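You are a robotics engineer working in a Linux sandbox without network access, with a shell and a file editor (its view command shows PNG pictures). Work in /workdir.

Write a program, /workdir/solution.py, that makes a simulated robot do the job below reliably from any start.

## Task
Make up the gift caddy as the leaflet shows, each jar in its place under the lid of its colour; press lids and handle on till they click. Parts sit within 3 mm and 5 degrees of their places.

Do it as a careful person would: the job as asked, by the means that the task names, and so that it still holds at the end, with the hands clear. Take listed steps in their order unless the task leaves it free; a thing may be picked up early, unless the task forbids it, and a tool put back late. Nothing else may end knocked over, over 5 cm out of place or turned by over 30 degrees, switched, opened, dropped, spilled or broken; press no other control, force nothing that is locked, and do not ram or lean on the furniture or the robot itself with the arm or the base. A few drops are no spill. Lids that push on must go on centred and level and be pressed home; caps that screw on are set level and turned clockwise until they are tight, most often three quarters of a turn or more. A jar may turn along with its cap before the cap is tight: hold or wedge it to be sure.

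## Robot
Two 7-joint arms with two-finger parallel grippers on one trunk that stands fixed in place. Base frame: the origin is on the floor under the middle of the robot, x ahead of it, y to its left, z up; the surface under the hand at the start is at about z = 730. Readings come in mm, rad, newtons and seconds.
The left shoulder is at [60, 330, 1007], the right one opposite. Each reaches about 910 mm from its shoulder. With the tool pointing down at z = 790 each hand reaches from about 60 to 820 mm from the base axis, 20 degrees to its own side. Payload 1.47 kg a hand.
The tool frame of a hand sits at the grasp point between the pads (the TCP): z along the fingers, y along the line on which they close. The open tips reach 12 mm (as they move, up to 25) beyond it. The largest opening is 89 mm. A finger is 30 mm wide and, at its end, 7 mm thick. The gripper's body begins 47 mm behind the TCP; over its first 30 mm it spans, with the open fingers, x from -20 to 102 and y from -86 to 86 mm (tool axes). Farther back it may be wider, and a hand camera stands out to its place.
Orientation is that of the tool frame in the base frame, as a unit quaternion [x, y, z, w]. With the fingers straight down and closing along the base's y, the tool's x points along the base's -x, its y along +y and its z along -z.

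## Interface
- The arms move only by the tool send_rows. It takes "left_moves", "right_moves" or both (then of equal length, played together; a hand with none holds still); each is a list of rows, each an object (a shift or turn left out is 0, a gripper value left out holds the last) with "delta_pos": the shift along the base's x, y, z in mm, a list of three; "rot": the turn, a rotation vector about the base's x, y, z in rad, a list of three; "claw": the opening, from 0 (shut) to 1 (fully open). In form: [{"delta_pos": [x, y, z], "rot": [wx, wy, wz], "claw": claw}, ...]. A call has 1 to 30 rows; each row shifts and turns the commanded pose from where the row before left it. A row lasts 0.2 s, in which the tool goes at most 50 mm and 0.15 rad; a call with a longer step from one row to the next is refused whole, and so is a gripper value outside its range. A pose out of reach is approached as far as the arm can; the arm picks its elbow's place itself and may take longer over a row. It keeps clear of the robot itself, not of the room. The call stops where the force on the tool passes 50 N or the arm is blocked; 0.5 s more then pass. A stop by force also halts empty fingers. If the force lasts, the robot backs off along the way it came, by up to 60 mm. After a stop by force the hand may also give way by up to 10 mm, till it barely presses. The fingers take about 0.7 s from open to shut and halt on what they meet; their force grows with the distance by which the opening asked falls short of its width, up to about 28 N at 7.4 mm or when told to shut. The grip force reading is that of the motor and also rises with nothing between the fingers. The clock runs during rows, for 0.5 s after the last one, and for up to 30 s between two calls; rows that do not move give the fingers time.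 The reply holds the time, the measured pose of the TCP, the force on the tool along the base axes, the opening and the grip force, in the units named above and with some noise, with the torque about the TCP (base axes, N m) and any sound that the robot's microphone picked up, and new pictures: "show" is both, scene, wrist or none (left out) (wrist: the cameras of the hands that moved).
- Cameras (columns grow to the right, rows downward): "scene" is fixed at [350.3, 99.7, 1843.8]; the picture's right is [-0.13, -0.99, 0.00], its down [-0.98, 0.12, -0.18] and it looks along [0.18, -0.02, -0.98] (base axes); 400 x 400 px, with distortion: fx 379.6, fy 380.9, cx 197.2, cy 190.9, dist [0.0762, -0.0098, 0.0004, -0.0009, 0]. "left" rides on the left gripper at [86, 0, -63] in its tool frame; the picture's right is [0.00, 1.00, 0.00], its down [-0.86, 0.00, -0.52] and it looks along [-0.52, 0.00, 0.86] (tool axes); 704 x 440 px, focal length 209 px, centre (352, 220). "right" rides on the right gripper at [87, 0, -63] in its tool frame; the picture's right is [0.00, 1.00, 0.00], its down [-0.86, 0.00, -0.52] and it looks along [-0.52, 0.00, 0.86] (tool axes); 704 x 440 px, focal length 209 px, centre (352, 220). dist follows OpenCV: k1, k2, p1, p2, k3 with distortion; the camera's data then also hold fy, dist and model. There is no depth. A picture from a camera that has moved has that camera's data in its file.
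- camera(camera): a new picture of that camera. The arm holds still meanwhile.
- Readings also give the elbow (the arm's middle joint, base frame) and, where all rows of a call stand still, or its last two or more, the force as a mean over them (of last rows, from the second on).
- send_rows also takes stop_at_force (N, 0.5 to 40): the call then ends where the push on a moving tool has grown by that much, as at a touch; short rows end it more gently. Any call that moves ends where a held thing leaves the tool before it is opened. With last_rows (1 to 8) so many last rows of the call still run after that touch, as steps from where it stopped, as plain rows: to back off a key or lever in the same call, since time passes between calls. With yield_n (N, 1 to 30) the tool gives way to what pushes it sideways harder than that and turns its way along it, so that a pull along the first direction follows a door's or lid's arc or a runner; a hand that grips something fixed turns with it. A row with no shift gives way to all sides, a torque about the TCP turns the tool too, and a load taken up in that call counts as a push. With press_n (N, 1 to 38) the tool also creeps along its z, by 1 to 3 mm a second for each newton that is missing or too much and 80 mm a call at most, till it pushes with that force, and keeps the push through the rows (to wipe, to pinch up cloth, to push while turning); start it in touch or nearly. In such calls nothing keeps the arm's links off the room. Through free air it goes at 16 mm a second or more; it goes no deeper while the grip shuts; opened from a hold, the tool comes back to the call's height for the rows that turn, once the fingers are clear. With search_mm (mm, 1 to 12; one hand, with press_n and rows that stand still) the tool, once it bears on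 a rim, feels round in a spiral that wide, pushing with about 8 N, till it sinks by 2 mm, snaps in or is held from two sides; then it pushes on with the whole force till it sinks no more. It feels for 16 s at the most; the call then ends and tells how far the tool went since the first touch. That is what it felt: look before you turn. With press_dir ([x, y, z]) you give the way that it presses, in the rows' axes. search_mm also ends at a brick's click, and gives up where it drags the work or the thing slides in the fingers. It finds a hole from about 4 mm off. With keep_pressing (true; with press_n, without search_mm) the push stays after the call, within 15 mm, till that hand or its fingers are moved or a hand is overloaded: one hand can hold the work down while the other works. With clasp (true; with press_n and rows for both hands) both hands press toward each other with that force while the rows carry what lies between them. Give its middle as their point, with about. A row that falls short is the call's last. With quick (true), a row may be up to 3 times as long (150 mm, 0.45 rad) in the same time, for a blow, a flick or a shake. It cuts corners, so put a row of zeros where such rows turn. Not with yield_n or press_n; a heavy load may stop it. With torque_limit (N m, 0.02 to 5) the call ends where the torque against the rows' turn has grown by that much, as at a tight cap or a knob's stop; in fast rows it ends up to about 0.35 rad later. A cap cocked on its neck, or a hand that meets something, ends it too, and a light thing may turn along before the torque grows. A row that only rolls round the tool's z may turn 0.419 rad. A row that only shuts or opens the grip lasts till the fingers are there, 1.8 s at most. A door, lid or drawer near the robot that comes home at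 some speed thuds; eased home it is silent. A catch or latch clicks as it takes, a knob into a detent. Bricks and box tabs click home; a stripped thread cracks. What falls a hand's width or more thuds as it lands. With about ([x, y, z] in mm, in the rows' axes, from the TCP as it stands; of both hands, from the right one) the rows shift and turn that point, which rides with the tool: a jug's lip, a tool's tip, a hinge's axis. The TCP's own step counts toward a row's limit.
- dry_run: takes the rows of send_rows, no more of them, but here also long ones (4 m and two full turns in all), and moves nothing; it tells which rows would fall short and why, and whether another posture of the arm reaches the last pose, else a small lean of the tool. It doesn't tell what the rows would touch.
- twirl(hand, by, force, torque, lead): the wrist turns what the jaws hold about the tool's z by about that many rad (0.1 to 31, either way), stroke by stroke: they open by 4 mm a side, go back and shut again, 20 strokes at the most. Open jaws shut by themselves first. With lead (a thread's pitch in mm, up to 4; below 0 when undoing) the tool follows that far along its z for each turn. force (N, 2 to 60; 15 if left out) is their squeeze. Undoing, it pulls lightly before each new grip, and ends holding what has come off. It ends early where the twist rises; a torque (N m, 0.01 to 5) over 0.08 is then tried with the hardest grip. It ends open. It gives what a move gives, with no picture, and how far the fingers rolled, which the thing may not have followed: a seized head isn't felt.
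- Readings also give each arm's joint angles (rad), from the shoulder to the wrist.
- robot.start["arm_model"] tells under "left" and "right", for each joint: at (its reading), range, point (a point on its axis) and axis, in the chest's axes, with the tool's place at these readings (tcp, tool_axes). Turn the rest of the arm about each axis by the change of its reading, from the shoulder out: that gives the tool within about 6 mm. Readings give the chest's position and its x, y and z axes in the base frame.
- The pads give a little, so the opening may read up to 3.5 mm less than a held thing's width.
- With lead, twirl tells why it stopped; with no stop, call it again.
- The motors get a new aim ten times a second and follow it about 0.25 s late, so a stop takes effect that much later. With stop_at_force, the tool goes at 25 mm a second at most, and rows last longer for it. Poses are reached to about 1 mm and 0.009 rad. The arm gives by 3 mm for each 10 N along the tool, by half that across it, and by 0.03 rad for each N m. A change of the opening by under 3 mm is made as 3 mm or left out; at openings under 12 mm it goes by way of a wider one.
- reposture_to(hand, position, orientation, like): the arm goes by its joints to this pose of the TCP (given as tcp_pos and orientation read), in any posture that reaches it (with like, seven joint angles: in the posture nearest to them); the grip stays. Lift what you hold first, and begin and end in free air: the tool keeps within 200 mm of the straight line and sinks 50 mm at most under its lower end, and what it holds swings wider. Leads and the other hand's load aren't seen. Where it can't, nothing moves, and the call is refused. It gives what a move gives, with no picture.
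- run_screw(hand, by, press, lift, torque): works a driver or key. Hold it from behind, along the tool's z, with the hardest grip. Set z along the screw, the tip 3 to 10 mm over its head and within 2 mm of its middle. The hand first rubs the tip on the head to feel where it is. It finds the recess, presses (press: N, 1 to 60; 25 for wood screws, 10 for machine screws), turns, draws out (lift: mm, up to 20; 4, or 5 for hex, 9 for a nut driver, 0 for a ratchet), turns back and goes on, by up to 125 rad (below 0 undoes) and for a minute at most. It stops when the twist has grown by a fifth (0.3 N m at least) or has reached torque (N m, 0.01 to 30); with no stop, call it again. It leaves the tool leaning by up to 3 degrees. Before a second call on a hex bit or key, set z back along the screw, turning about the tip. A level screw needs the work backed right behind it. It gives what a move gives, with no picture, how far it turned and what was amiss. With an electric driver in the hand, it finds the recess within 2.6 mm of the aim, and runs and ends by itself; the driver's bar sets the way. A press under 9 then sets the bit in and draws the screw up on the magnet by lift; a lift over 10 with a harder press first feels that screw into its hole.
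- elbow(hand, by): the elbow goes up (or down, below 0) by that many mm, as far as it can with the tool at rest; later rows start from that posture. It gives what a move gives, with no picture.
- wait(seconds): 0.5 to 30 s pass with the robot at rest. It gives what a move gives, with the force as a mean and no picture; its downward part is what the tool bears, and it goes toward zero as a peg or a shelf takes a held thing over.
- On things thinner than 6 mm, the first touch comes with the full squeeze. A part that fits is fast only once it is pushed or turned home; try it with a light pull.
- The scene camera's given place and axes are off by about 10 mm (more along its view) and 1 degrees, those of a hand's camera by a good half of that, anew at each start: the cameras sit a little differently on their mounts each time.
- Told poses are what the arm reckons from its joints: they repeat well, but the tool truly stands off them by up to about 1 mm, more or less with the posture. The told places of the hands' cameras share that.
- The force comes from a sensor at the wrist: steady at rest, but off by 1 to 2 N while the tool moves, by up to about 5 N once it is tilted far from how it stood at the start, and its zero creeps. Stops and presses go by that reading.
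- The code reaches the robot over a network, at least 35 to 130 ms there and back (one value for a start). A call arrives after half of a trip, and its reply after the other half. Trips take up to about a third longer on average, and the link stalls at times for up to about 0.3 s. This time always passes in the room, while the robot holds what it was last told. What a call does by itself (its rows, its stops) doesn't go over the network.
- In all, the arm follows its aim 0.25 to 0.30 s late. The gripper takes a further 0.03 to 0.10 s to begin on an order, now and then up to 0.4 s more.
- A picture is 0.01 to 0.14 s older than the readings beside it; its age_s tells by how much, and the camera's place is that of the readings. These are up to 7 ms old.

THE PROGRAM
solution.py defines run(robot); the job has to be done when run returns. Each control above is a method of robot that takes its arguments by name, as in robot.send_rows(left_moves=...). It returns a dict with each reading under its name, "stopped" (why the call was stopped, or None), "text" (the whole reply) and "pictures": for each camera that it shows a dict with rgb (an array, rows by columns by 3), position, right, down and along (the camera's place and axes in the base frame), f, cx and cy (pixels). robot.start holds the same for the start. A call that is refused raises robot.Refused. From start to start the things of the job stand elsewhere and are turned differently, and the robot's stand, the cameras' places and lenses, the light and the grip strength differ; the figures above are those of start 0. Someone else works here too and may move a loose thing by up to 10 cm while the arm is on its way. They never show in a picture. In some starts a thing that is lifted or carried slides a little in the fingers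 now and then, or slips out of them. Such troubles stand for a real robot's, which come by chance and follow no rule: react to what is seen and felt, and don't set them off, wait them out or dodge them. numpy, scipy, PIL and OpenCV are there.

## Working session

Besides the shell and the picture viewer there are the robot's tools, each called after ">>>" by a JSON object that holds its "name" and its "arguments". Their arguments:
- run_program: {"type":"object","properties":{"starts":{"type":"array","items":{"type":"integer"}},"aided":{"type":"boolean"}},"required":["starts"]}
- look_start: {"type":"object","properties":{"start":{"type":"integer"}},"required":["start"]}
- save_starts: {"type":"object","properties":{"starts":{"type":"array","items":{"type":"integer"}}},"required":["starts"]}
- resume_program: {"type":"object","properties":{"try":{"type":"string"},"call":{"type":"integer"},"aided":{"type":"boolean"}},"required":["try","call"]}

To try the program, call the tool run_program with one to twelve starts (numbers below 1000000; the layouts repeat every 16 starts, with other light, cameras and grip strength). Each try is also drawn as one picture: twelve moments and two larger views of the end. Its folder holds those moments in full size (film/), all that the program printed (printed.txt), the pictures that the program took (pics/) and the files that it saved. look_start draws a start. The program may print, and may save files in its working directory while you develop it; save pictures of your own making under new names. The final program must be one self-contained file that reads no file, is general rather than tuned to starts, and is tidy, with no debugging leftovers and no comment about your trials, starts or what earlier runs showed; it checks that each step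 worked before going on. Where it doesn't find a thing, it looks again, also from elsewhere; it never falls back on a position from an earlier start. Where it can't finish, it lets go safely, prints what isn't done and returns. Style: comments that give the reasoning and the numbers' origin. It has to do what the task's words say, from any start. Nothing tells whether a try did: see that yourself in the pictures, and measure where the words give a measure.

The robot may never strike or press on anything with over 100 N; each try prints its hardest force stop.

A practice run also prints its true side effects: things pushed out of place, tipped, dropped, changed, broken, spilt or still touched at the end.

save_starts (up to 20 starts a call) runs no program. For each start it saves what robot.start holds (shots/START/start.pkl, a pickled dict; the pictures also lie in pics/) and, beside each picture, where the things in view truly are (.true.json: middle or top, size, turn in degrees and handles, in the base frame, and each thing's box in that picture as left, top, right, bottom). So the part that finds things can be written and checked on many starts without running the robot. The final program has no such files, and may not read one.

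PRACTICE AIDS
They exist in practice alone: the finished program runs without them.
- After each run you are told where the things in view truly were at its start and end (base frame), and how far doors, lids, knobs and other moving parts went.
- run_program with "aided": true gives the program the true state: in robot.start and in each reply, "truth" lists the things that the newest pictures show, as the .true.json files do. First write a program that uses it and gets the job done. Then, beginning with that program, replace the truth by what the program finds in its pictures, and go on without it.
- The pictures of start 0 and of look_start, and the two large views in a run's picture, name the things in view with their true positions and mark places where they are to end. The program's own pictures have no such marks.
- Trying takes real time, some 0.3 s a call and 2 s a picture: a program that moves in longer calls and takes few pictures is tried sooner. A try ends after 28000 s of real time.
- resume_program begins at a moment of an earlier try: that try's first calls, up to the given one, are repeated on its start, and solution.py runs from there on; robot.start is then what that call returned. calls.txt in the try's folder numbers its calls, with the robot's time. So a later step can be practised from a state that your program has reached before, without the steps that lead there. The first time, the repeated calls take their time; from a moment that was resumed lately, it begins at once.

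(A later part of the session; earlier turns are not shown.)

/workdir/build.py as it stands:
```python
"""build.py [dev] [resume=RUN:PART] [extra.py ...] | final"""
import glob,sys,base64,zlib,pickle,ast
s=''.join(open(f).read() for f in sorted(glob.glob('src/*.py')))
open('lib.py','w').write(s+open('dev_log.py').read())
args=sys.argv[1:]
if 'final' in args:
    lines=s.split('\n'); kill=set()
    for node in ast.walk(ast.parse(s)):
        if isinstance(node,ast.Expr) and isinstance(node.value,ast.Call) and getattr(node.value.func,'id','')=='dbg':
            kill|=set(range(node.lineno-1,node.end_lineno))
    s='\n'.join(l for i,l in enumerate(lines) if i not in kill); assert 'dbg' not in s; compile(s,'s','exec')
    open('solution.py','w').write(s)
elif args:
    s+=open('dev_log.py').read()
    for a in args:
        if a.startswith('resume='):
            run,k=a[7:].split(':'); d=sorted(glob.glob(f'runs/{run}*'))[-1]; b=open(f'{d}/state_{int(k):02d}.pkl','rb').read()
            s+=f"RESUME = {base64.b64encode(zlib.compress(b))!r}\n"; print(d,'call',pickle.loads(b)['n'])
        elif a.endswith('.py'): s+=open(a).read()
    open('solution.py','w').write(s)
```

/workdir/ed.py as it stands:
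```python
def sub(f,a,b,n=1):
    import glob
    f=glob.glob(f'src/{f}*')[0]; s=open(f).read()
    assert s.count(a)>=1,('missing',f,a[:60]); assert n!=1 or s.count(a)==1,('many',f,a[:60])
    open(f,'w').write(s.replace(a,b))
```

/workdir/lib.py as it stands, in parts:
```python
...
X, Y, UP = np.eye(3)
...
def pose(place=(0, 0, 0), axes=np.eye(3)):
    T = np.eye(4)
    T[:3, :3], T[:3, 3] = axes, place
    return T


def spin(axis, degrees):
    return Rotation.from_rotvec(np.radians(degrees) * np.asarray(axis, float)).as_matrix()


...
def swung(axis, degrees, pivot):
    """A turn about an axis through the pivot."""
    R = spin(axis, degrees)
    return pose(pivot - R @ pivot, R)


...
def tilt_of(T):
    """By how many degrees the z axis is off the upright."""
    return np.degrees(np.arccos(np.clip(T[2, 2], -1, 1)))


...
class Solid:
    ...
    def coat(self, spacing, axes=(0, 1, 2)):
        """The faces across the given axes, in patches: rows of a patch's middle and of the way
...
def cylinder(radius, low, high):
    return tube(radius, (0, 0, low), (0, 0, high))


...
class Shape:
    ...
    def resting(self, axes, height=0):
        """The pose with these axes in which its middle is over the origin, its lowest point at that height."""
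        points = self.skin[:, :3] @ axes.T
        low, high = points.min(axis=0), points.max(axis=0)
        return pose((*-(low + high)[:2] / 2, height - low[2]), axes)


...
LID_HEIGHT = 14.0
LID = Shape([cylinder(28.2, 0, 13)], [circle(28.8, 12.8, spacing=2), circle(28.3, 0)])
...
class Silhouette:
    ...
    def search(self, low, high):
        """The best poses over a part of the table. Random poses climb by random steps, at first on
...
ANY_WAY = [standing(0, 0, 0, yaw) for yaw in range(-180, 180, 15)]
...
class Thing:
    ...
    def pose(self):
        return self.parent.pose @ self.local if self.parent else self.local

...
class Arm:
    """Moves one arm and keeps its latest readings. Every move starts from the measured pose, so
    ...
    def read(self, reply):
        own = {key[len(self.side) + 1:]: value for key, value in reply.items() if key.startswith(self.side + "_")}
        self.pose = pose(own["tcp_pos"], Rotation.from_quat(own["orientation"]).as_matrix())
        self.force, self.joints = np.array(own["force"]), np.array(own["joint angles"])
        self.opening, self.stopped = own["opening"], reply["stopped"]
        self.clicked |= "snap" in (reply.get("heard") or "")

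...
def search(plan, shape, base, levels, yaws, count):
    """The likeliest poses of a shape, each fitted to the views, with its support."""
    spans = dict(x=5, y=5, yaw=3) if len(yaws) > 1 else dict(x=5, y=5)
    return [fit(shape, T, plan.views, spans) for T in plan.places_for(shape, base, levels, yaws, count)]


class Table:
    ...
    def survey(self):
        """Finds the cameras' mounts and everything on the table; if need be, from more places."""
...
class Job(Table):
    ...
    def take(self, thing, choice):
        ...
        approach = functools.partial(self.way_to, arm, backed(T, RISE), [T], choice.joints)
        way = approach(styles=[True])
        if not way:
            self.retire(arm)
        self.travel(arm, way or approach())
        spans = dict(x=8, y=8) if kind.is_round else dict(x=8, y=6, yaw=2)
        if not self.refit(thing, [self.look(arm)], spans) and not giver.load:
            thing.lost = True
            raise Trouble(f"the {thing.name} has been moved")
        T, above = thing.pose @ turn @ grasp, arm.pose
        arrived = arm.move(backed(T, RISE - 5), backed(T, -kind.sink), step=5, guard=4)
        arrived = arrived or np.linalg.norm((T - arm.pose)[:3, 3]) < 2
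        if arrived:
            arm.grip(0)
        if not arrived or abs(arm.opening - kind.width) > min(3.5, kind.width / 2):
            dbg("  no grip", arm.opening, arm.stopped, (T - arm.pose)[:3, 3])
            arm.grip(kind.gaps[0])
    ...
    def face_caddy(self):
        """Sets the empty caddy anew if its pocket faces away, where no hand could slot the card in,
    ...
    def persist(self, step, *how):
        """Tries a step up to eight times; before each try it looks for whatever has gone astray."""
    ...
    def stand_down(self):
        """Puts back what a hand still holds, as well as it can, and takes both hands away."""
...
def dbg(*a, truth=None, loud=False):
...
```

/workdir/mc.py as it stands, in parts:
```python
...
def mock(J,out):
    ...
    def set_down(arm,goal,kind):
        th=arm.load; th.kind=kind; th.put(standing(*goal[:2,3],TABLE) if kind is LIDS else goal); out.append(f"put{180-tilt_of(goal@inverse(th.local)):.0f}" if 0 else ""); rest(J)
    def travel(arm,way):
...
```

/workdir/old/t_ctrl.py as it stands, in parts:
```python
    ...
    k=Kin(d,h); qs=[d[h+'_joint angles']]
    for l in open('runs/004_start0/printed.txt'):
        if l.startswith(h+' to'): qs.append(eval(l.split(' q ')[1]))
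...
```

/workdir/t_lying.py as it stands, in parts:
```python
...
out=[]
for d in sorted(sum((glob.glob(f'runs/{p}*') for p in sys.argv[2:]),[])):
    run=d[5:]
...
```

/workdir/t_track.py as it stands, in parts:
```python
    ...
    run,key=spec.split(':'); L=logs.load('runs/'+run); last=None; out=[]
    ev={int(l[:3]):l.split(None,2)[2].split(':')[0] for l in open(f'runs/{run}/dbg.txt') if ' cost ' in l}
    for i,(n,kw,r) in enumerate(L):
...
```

```bash
cd /workdir && cat > tmp/e5.py <<'E'
from ed import sub
sub('90','''A lid can be turned
        by only two thirds of the way; let go just above the table, it settles on its open side.
        Anything else stays in the hand, for the other one to take it over."""''','''So is a lid, but on
        its rim, which is as far as one grip can turn it. Anything else stays in the hand, for the
        other one to take it over."""''')
sub('90','LID.resting(spin(X, 60), 25)','LID.resting(spin(X, 90), 0.8)')
sub('65','''        return self.fallen if self.fallen and tilt_of(T) > tilt_of(self.fallen.lies) / 2 - 3 else self''','''        return self.fallen if self.fallen and tilt_of(T) > self.steepest else self''')
sub('65','''    fallen: "Kind" = None ''','''    steepest: float = 42.0      # tilted by more degrees than this, it has fallen over
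    fallen: "Kind" = None ''')
sub('65','''            ANY_WAY, paint=cylinder(28.5, 0, LID_HEIGHT).coat(4), sign=hollow_sign, flip=swung(X, 180, LID_HEIGHT / 2 * UP))''','''            ANY_WAY, paint=cylinder(28.5, 0, LID_HEIGHT).coat(4), steepest=100,
            sign=hollow_sign, flip=swung(X, 180, LID_HEIGHT / 2 * UP))''')
sub('65','(0, 30, 55, 62)','(0, 30, 46, 58, -25)')
E
PYTHONPATH=. python tmp/e5.py && python build.py && sed -i 's/th.put(standing(\*goal\[:2,3\],TABLE) if kind is LIDS else goal); out.append(f"put{180-tilt_of(goal@inverse(th.local)):.0f}" if 0 else "");/th.put(goal);/' mc.py && export OMP_NUM_THREADS=1 && (timeout 400 python mc.py div 0 14 > tmp/mcd.txt 2>&1 &);  timeout 400 python mc.py flip 0 12 ; cat tmp/mcd.txt
```

```text
flip 0 [ 616 -135] ok take:oral58 take:orar37 4s
flip 1 [ 584 -107] FAIL no hand can take the take:grer25 PUSH PUSH PUSH PUSH PUSH PUSH PUSH 30s
flip 2 [ 528 -225] ok take:orar25 take:orar30 3s
flip 3 [ 835 -118] ok take:blur58 take:blur37 8s
flip 4 [761 -91] ok take:blur58 take:blul37 8s
flip 5 [644 -45] ok take:blur58 take:blul37 4s
flip 6 [371 -97] FAIL no hand can take the take:grer25 PUSH PUSH PUSH PUSH PUSH PUSH PUSH 32s
flip 7 [ 696 -117] ok take:orar58 take:oral37 4s
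flip 8 [813  25] FAIL no hand can set the  3s
flip 9 [ 670 -139] ok take:grel58 take:grer37 3s
flip 10 [ 694 -127] ok take:blur58 take:blul37 4s
flip 11 [526 -31] ok take:redr25 take:redl37 5s
div 0 [580 -24] ok take:secl0 over:secr24 4s
div 1 [571 240] ok take:secl0 take:redl0 take:firl0 over:firr46 9s
div 2 [461 150] ok take:pinl0 PUSH take:secl0 over:secr24 20s
div 3 [628  74] ok PUSH PUSH take:secl0 over:secr24 6s
div 4 [613 -65] ok take:secl0 over:secr12 2s
div 5 [466  93] ok PUSH take:secl0 over:secr12 7s
div 6 [630 119] ok PUSH PUSH take:firl0 over:firr36 8s
div 7 [536 167] ok PUSH take:secl0 over:secr36 3s
div 8 [463 113] ok take:secr0 over:secl0 2s
```

```bash
cd /workdir && cat > tmp/e5.py <<'E'
from ed import sub
sub('90','''            turns = ANY_WAY if thing in self.jars else [turn @ LID.resting(spin(X, 90), 0.8) for turn in ANY_WAY[::2]]
''','''            # A lid's top then faces the robot, from where it can be taken again.
            turns = ANY_WAY if thing in self.jars else [turn @ LID.resting(spin(Y, -90), 0.8) for turn in ANY_WAY[8:17]]
''')
E
PYTHONPATH=. python tmp/e5.py && python build.py && cat > x_drop.py <<'E'

# ---- DEV ONLY: let things fall on purpose, to practise the recovery
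_send = Arm.send
_dropped = set()
_now = [None]
def _dropping(arm, rows, **o):
    t = arm.load
    if t and t is _now[0] and not o and len(rows) > 5 and t.name not in _dropped and any(k in t.name for k in DROP) and 'rot' in rows[0] and abs(t.pose[2, 3] - t.origin[2, 3]) < 20:
        _dropped.add(t.name)
        rng = np.random.default_rng(int(abs(arm.mount[:3, 3].sum()) * 1e4) + len(_dropped))
        k = int(rng.integers(*ROWS))
        rows = [dict(r) for r in rows[:k + 3]]; rows[min(k, len(rows) - 1)]['claw'] = min(1, (arm.opening + 25) / 89)
        _send(arm, rows); r = _send(arm, [dict(delta_pos=[0, 0, 0])] * 2)
        dbg('   DROPPED', t.name, k, arm.opening, loud=True); arm.stopped = 'dropped'; arm.opening = 0
        return r
    return _send(arm, rows, **o)
Arm.send = _dropping
def _practice(job):
    job.survey(); job.face_caddy()
    for k in ORDER:
        part = _now[0] = job.parts[k]
        if part.done or 9 <= k < 15 and not job.parts[k - 6].done: continue
        try: job.persist(job.install, part); dbg('RESULT ok', part.name)
        except (Trouble, job.robot.Refused) as e:
            dbg('RESULT FAIL', part.name, e, loud=True); job.stand_down(); part.lost = False
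            for p in job.parts: p.lost = False
    job.stand_down()
Job.run = _practice
E
cat > x_cfg.py <<'E'
DROP=('jar','lid'); ROWS=(3,8); ORDER=[3,9,4,10,5,11,6,12,7,13,8,14]
E
cat > tl.py <<'E'
"""tl.py RUN: troubles in short"""
import glob,sys,re
for d in sorted(sum((glob.glob(f'runs/{p}*') for p in sys.argv[1:]),[])):
    out=[]
    for l in open(d+'/dbg.txt'):
        m=re.match(r'\s*(\d+)\s+(\d+)\s+(.*)',l)
        if not m: continue
        n,t,s=m.groups()
        if s.startswith('TROUBLE') and 'slipped' not in s: out.append(f'{n}:'+s[8:].replace('the ','').replace('has been ',''))
        elif 'slipped' in s: out.append(f'\n  {n}:SLIP '+s[12:].split(' slipped')[0])
        elif s.startswith('found'):
            m=re.match(r'found (.*) (\d+) \[(.*?)\](?:\s+ERR \[(.*)\])?',s); e=max(abs(float(x)) for x in m.group(4).split()) if m.group(4) else 0
            p=[int(float(x)) for x in m.group(3).split()]; out.append(f'F{m.group(2)}({p[0]},{p[1]})'+(f'ERR{e:.0f}' if e>4 else ''))
        elif s.startswith('drag'): out.append(f'{n}:drag')
        elif s.startswith('RESULT FAIL'): out.append('FAIL!')
        elif s.startswith(('REFUSED','aside')): out.append(f'{n}:'+s[:12])
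        elif s.startswith('[stop]') and not re.search('held thing|has grown',s): out.append(f'{n}:'+s[7:70])
        elif 'SLID' in s and 'hand 2' in s: out.append(f'{n}:slid')
    p=open(d+'/printed.txt').read().strip().split('\n')
    print(d[5:],'; '.join(out).replace('; \n','\n'),'|',*[x[:70] for x in p[-3:]])
E
export OMP_NUM_THREADS=1;  timeout 400 python mc.py flip 1 6 2 3 4 -f; tail -5 tmp/mcd.txt; python build.py dev x_cfg.py x_drop.py
```

```text
flip 1 [ 584 -107] ok take:grel58 take:grer37 3s
flip 6 [371 -97] ok take:grel58 take:grer37 3s
flip 2 [ 528 -225] ok take:oral58 take:orar37 2s
flip 3 [ 835 -118] ok take:blur58 take:blur30 23s
flip 4 [761 -91] ok take:blur58 take:blul37 6s
div 4 [613 -65] ok take:secl0 over:secr12 2s
div 5 [466  93] ok PUSH take:secl0 over:secr12 7s
div 6 [630 119] ok PUSH PUSH take:firl0 over:firr36 8s
div 7 [536 167] ok PUSH take:secl0 over:secr36 3s
div 8 [463 113] ok take:secr0 over:secl0 2s
```

```bash
cd /workdir && pkill -f mc.py; cat > x_cfg.py <<'E'
DROP=('jar','lid'); ROWS=(3,8); ORDER=range(15)
E
python build.py dev x_cfg.py x_drop.py
```

```text
(no output)
```

>>> {"name": "run_program", "arguments": {"starts": [16,19,22,29], "aided": true}}

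```text
start 16: the program ran to its end; ended at 1303 s after 556 calls; force stops 0; side effects: none; picture: runs/025_start16/film.png
truly, at the start (base frame, mm): gift caddy middle [716.0, 80.0, 753.0], turned -90.0 degrees; long divider middle [590.0, 80.0, 754.0], turned -90.0 degrees; short divider middle [510.0, 80.0, 754.0], turned -90.0 degrees; short divider middle [550.0, 80.0, 754.0], turned -90.0 degrees; red cracker jar middle [742.0, 268.0, 765.0], turned 173.0 degrees; yellow cracker jar middle [538.0, 293.0, 765.0], turned -156.0 degrees; green cracker jar middle [659.0, 391.0, 765.0], turned 43.0 degrees; pink cracker jar middle [633.0, 262.0, 765.0], turned 178.0 degrees; blue cracker jar middle [431.0, 234.0, 765.0], turned -166.0 degrees; orange cracker jar middle [491.0, 425.0, 765.0], turned -156.0 degrees; gift card middle [810.0, 325.0, 768.0], turned -90.0 degrees; red jar lid middle [449.0, -240.0, 737.0], turned -152.0 degrees; yellow jar lid middle [844.0, -209.0, 737.0], turned 31.0 degrees; green jar lid middle [594.0, -104.0, 737.0], turned -96.0 degrees; pink jar lid middle [408.0, -28.0, 737.0], turned 45.0 degrees; blue jar lid middle [723.0, -121.0, 737.0], turned -73.0 degrees
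truly, at the end (base frame, mm): gift caddy middle [713.0, 81.0, 753.0], turned -90.0 degrees; long divider middle [717.0, 81.0, 756.0], turned -90.0 degrees; short divider middle [717.0, 45.0, 756.0], turned 0.0 degrees; short divider middle [717.0, 117.0, 756.0], turned 0.0 degrees; red cracker jar middle [754.0, 153.0, 771.0], turned -177.0 degrees; yellow cracker jar middle [246.0, 153.0, 757.0], turned 135.0 degrees; green cracker jar middle [479.0, 92.0, 767.0], turned -94.0 degrees; pink cracker jar middle [688.0, 146.0, 771.0], turned 169.0 degrees; blue cracker jar middle [683.0, 83.0, 771.0], turned 14.0 degrees; orange cracker jar middle [680.0, 10.0, 771.0], turned -116.0 degrees; gift card middle [810.0, 325.0, 768.0], turned -90.0 degrees; red jar lid middle [754.0, 153.0, 803.0], turned -45.0 degrees; yellow jar lid middle [844.0, -209.0, 737.0], turned 31.0 degrees; green jar lid middle [594.0, -105.0, 737.0], turned -96.0 degrees; pink jar lid middle [414.0, -50.0, 737.0], turned 43.0 degrees; blue jar lid middle [683.0, 83.0, 803.0], turned -66.0 degrees
556 t1303 cpu 246

start 19: the program ran to its end; ended at 1691 s after 682 calls; force stops 1, the hardest at 50 N; side effects: none; picture: runs/025_start19/film.png
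truly, at the start (base frame, mm): gift caddy middle [713.0, 96.0, 753.0], turned -91.0 degrees; long divider middle [590.0, 80.0, 754.0], turned -90.0 degrees; short divider middle [510.0, 80.0, 754.0], turned -90.0 degrees; short divider middle [550.0, 80.0, 754.0], turned -90.0 degrees; red cracker jar middle [891.0, 326.0, 765.0], turned 104.0 degrees; yellow cracker jar middle [447.0, 117.0, 765.0], turned -30.0 degrees; green cracker jar middle [578.0, 252.0, 765.0], turned -165.0 degrees; pink cracker jar middle [475.0, 241.0, 765.0], turned -175.0 degrees; blue cracker jar middle [713.0, 400.0, 765.0], turned -92.0 degrees; orange cracker jar middle [486.0, 381.0, 765.0], turned -46.0 degrees; gift card middle [810.0, 325.0, 768.0], turned -90.0 degrees; red jar lid middle [353.0, -148.0, 737.0], turned 5.0 degrees; yellow jar lid middle [455.0, -99.0, 737.0], turned -161.0 degrees; green jar lid middle [428.0, 24.0, 737.0], turned -127.0 degrees; pink jar lid middle [640.0, -353.0, 737.0], turned -21.0 degrees; blue jar lid middle [614.0, -119.0, 737.0], turned -86.0 degrees
truly, at the end (base frame, mm): gift caddy middle [710.0, 99.0, 753.0], turned -91.0 degrees; long divider middle [715.0, 100.0, 756.0], turned -91.0 degrees; short divider middle [714.0, 63.0, 756.0], turned -1.0 degrees; short divider middle [716.0, 135.0, 756.0], turned -2.0 degrees; red cracker jar middle [767.0, 446.0, 756.0], turned -17.0 degrees; yellow cracker jar middle [750.0, 99.0, 771.0], turned -153.0 degrees; green cracker jar middle [681.0, 28.0, 771.0], turned -136.0 degrees; pink cracker jar middle [679.0, 172.0, 771.0], turned -2.0 degrees; blue cracker jar middle [679.0, 100.0, 771.0], turned -41.0 degrees; orange cracker jar middle [486.0, 381.0, 765.0], turned -46.0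 degrees; gift card middle [810.0, 325.0, 768.0], turned -90.0 degrees; red jar lid middle [353.0, -148.0, 737.0], turned 5.0 degrees; yellow jar lid middle [750.0, 99.0, 803.0], turned -133.0 degrees; green jar lid middle [428.0, 24.0, 737.0], turned -127.0 degrees; pink jar lid middle [679.0, 172.0, 803.0], turned 99.0 degrees; blue jar lid middle [679.0, 100.0, 803.0], turned 13.0 degrees
682 t1691 cpu 377

start 22: the program ran to its end; ended at 1826 s after 762 calls; force stops 0; side effects: none; picture: runs/025_start22/film.png
truly, at the start (base frame, mm): gift caddy middle [735.0, 73.0, 753.0], turned -101.0 degrees; long divider middle [590.0, 80.0, 754.0], turned -90.0 degrees; short divider middle [510.0, 80.0, 754.0], turned -90.0 degrees; short divider middle [550.0, 80.0, 754.0], turned -90.0 degrees; red cracker jar middle [744.0, 431.0, 765.0], turned 136.0 degrees; yellow cracker jar middle [444.0, 419.0, 765.0], turned -30.0 degrees; green cracker jar middle [928.0, 368.0, 765.0], turned -70.0 degrees; pink cracker jar middle [446.0, 277.0, 765.0], turned 62.0 degrees; blue cracker jar middle [685.0, 289.0, 765.0], turned -120.0 degrees; orange cracker jar middle [538.0, 451.0, 765.0], turned -163.0 degrees; gift card middle [810.0, 325.0, 768.0], turned -90.0 degrees; red jar lid middle [723.0, -157.0, 737.0], turned 45.0 degrees; yellow jar lid middle [359.0, -149.0, 737.0], turned -102.0 degrees; green jar lid middle [381.0, 89.0, 737.0], turned -79.0 degrees; pink jar lid middle [499.0, -214.0, 737.0], turned 156.0 degrees; blue jar lid middle [593.0, -172.0, 737.0], turned 49.0 degrees
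truly, at the end (base frame, mm): gift caddy middle [729.0, 71.0, 753.0], turned -102.0 degrees; long divider middle [733.0, 70.0, 756.0], turned -102.0 degrees; short divider middle [726.0, 35.0, 756.0], turned -11.0 degrees; short divider middle [741.0, 105.0, 756.0], turned -12.0 degrees; red cracker jar middle [784.0, 134.0, 771.0], turned 50.0 degrees; yellow cracker jar middle [769.0, 63.0, 771.0], turned -71.0 degrees; green cracker jar middle [933.0, 451.0, 757.0], turned -15.0 degrees; pink cracker jar middle [711.0, 149.0, 771.0], turned 37.0 degrees; blue cracker jar middle [697.0, 79.0, 771.0], turned 62.0 degrees; orange cracker jar middle [684.0, 6.0, 771.0], turned -109.0 degrees; gift card middle [810.0, 325.0, 768.0], turned -90.0 degrees; red jar lid middle [784.0, 134.0, 803.0], turned 3.0 degrees; yellow jar lid middle [769.0, 63.0, 803.0], turned 5.0 degrees; green jar lid middle [381.0, 89.0, 737.0], turned -79.0 degrees; pink jar lid middle [711.0, 149.0, 803.0], turned 168.0 degrees; blue jar lid middle [697.0, 79.0, 803.0], turned 44.0 degrees
762 t1826 cpu 449

start 29: the program ran to its end; ended at 1641 s after 737 calls; force stops 0; side effects: none; picture: runs/025_start29/film.png
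truly, at the start (base frame, mm): gift caddy middle [738.0, 155.0, 753.0], turned -97.0 degrees; long divider middle [590.0, 130.0, 754.0], turned -90.0 degrees; short divider middle [510.0, 130.0, 754.0], turned -90.0 degrees; short divider middle [550.0, 130.0, 754.0], turned -90.0 degrees; red cracker jar middle [746.0, 390.0, 765.0], turned -150.0 degrees; yellow cracker jar middle [653.0, 508.0, 765.0], turned -56.0 degrees; green cracker jar middle [893.0, 452.0, 765.0], turned 14.0 degrees; pink cracker jar middle [495.0, 448.0, 765.0], turned 44.0 degrees; blue cracker jar middle [658.0, 350.0, 765.0], turned 74.0 degrees; orange cracker jar middle [452.0, 248.0, 765.0], turned -175.0 degrees; gift card middle [810.0, 375.0, 768.0], turned -90.0 degrees; red jar lid middle [717.0, -40.0, 737.0], turned 14.0 degrees; yellow jar lid middle [783.0, -158.0, 737.0], turned 165.0 degrees; green jar lid middle [612.0, -153.0, 737.0], turned -109.0 degrees; pink jar lid middle [386.0, -52.0, 737.0], turned 114.0 degrees; blue jar lid middle [600.0, -311.0, 737.0], turned -88.0 degrees
truly, at the end (base frame, mm): gift caddy middle [736.0, 160.0, 753.0], turned -97.0 degrees; long divider middle [740.0, 159.0, 756.0], turned -97.0 degrees; short divider middle [736.0, 124.0, 756.0], turned -7.0 degrees; short divider middle [745.0, 194.0, 756.0], turned -7.0 degrees; red cracker jar middle [700.0, 157.0, 771.0], turned 78.0 degrees; yellow cracker jar middle [782.0, 154.0, 771.0], turned 157.0 degrees; green cracker jar middle [767.0, 82.0, 771.0], turned 150.0 degrees; pink cracker jar middle [713.0, 235.0, 771.0], turned -42.0 degrees; blue cracker jar middle [767.0, 160.0, 833.0], turned -102.0 degrees; orange cracker jar middle [697.0, 92.0, 771.0], turned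 -43.0 degrees; gift card middle [810.0, 375.0, 768.0], turned -90.0 degrees; red jar lid middle [717.0, -40.0, 737.0], turned 14.0 degrees; yellow jar lid middle [548.0, 11.0, 737.0], turned -114.0 degrees; green jar lid middle [767.0, 82.0, 803.0], turned 23.0 degrees; pink jar lid middle [713.0, 235.0, 803.0], turned -124.0 degrees; blue jar lid middle [600.0, -311.0, 737.0], turned -88.0 degrees
737 t1640 cpu 273
```

```bash
cd /workdir; python tl.py 025 | cut -c1-520
```

```text
025_start16 
  107:SLIP red jar; F0(734,247)
  133:SLIP yellow jar; F54(720,47)ERR452; 142:no hand can set yellow jar upright; FAIL!
  150:SLIP green jar; F89(683,285); 165:green jar can't be brought to its place; 181:no hand can take green jar to its place; FAIL!
  195:SLIP pink jar; F62(650,173)ERR13; 205:drag; F77(650,176)ERR10; 219:drag; F68(647,172)ERR14; 233:drag; F71(654,174)ERR8; 247:drag; F67(653,175)ERR9; 261:drag; F67(649,175)ERR15; 275:drag; F66(657,176)ERR8; 289:drag; F73(659,179)ERR11; 303:no hand can set pink jar upright; FAIL!
  311:SLIP blue jar; F91(385,354); 318:aside blue j
  366:SLIP orange jar; F89(495,390)
  405:SLIP red lid; F0(470,-204)
  437:SLIP blue lid; F0(698,-89)
  494:SLIP orange lid; F180(608,-55); F180(457,-127) | 556 t1303 cpu 246
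025_start19 
  105:SLIP red jar; F89(839,278); 114:drag; F90(850,318); 129:drag; F89(850,368); 143:drag; F104(868,399)ERR8; 155:drag; F90(817,387); 169:drag; F90(795,384); 182:drag; F89(776,398); 194:drag; F89(758,411); 208:no hand can set red jar upright; FAIL!
  216:SLIP yellow jar; F90(428,113); 223:aside yellow
  268:SLIP green jar; F130(700,-5)ERR22; 279:aside green ; 283:green jar moved; F85(639,41)ERR7; 294:drag; F115(711,-7)ERR15; 310:drag; 314:stopped in row 10 (left hand): the force on the tool passed its; F92(689,-12)ERR11; 324:drag; F74(665,62); 338:drag; F116(719,1)ERR13; 352:drag; F106(684,-20)ERR16; 366:drag; F85(691,69)ERR9; 380:drag; F77(695,61)ERR10; 394:no hand can set green jar upright; FAIL!
  403:SLIP pink jar; F90(623,189); 412:aside pink j; 428:pink jar moved; F90(544,239)
  469:SLIP blue jar; F90(717,388); 476:aside blue j; 484:something is in way of blue jar; 505:no hand can take orange jar to its place; FAIL!
  513:SLIP yellow lid; F180(516,-22); F180(467,-85)ERR62; 579:aside pink l
  588:SLIP pink lid; F0(644,-354); 597:aside pink l
  638:SLIP blue lid; F180(556,-31) | 682 t1691 cpu 377
025_start22 73:caddy moved; F0(738,72); 110:caddy moved; F0(741,72); 144:caddy moved; 150:right hand didn't get there: out of reach; F0(738,72); 163:caddy moved; F0(739,72); 191:red jar moved; F0(742,430)
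  205:SLIP red jar; F82(747,419); 214:aside red ja
  265:SLIP yellow jar; F90(583,303); 274:aside yellow; 285:aside yellow
  335:SLIP green jar; 373:can't find green jar; F91(942,486); 398:no hand can set green jar upright; FAIL!
  406:SLIP pink jar; F91(526,262); 415:aside pink j
  463:SLIP blue jar; F88(670,313); 472:aside blue j
  519:SLIP orange jar; F92(554,314)
  560:SLIP red lid; F0(740,-95)
  577:SLIP red lid; F0(727,-94)
  610:SLIP yellow lid; F180(490,-13)
  660:SLIP pink lid; F0(562,-91)
  695:SLIP blue lid; F0(596,-127)
  733:SLIP orange lid; F0(505,-132) | 762 t1826 cpu 449
025_start29 
  104:SLIP red jar; F0(917,253)ERR218; 111:no hand can take red jar to its place; FAIL!
  121:SLIP yellow jar; F85(588,506); 128:aside yellow
  177:SLIP green jar; F90(865,432); 186:drag; F60(826,467)ERR14; 198:drag; F118(878,461)ERR14; 212:aside green ; 219:fingers missed green jar; 219:aside green ; 227:fingers missed green jar; 227:aside green ; 235:fingers missed green jar; 235:aside green ; 239:green jar moved; F82(821,470)ERR15; 246:drag; F117(880,456)ERR16; 257:aside green ; 261:green jar moved; F90(852,435); 269:drag; F90(857,442); 281:drag; F90(832,435); 293:drag; F109(852,463)ERR14; 305:aside green ; 309:green jar moved; F89(812,442); 317:aside
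  364:SLIP pink jar; F90(581,414)
  407:SLIP blue jar; F89(682,281); 437:blue jar doesn't go into its cell; 444:blue jar doesn't go into its cell; 445:blue jar can't be brought to its place; 446:blue jar can't be brought to its place; 447:blue jar can't be brought to its place; 448:blue jar can't be brought to its place; 449:blue jar can't be brought to its place; FAIL!
  463:SLIP orange jar; F89(426,252); 468:aside orange; 508:aside yellow
  518:SLIP yellow lid; F0(723,-98); 527:aside yellow; 546:left hand didn't get there: out of reach; 548:stopped in row 6 (left hand): the arm was blocked (hand on some; 548:left hand didn't get there: stopped in row 6 (left hand): arm was blocked (hand on something outside); commanded pose is now measured one; 550:left hand didn't get there: out of reach; 554:yellow lid caught on jar's rim; 561:yellow lid caught on jar's rim; 562:yellow lid can't be brought to its place; 563:yellow lid can't be brought to its place
  579:SLIP green lid; F0(649,-115); 592:green lid moved; F0(667,-187); 614:slid; 616:green lid caught on jar's rim
  651:SLIP pink lid; F0(387,-40)
  664:SLIP pink lid; F0(410,-19); 678:pink lid caught on jar's rim
  705:SLIP orange lid; F0(542,-104) | 737 t1640 cpu 273
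```

```bash
cd /workdir && ls && wc -l src/* && ls runs | tail -20
```

```text
ba.py
build.py
cal.pkl
cal0.pkl
cases.py
common.py
dev_log.py
dv.py
ed.py
ev.py
exp.py
kin.py
lib.py
logs.py
mc.py
mcd.py
mkworlds.py
mkworlds2.py
old
ortho.py
pics
runs
shots
show.py
solution.py
src
start0
survey_tmp.py
sv.py
t_bias.py
t_cal.py
t_col.py
t_fing.py
t_foot.py
t_id.py
t_inhand.py
t_loc.py
t_lying.py
t_map.py
t_plan.py
t_search.py
t_shape.py
t_shape2.py
t_show.py
t_slide.py
t_slips.py
t_tmp.py
t_tmp2.py
t_track.py
t_up.py
tl.py
tmp
tr.py
v
x_cfg.py
x_drop.py
    94 src/10_geometry.py
    81 src/20_kinematics.py
   153 src/30_solids.py
    85 src/35_kit.py
    61 src/40_hand.py
   156 src/50_vision.py
    71 src/55_calibration.py
    63 src/60_search.py
   180 src/62_reading.py
   133 src/65_things.py
   148 src/70_arm.py
   231 src/75_table.py
   131 src/80_planning.py
   616 src/90_job.py
  2203 total
022_start20
022_start25
022_start28
022_start29
022_start30
022_start32
023_start20
023_start25
023_start33
023_start34
023_start35
024_start16
024_start19
024_start21
024_start22
024_start27
025_start16
025_start19
025_start22
025_start29
```

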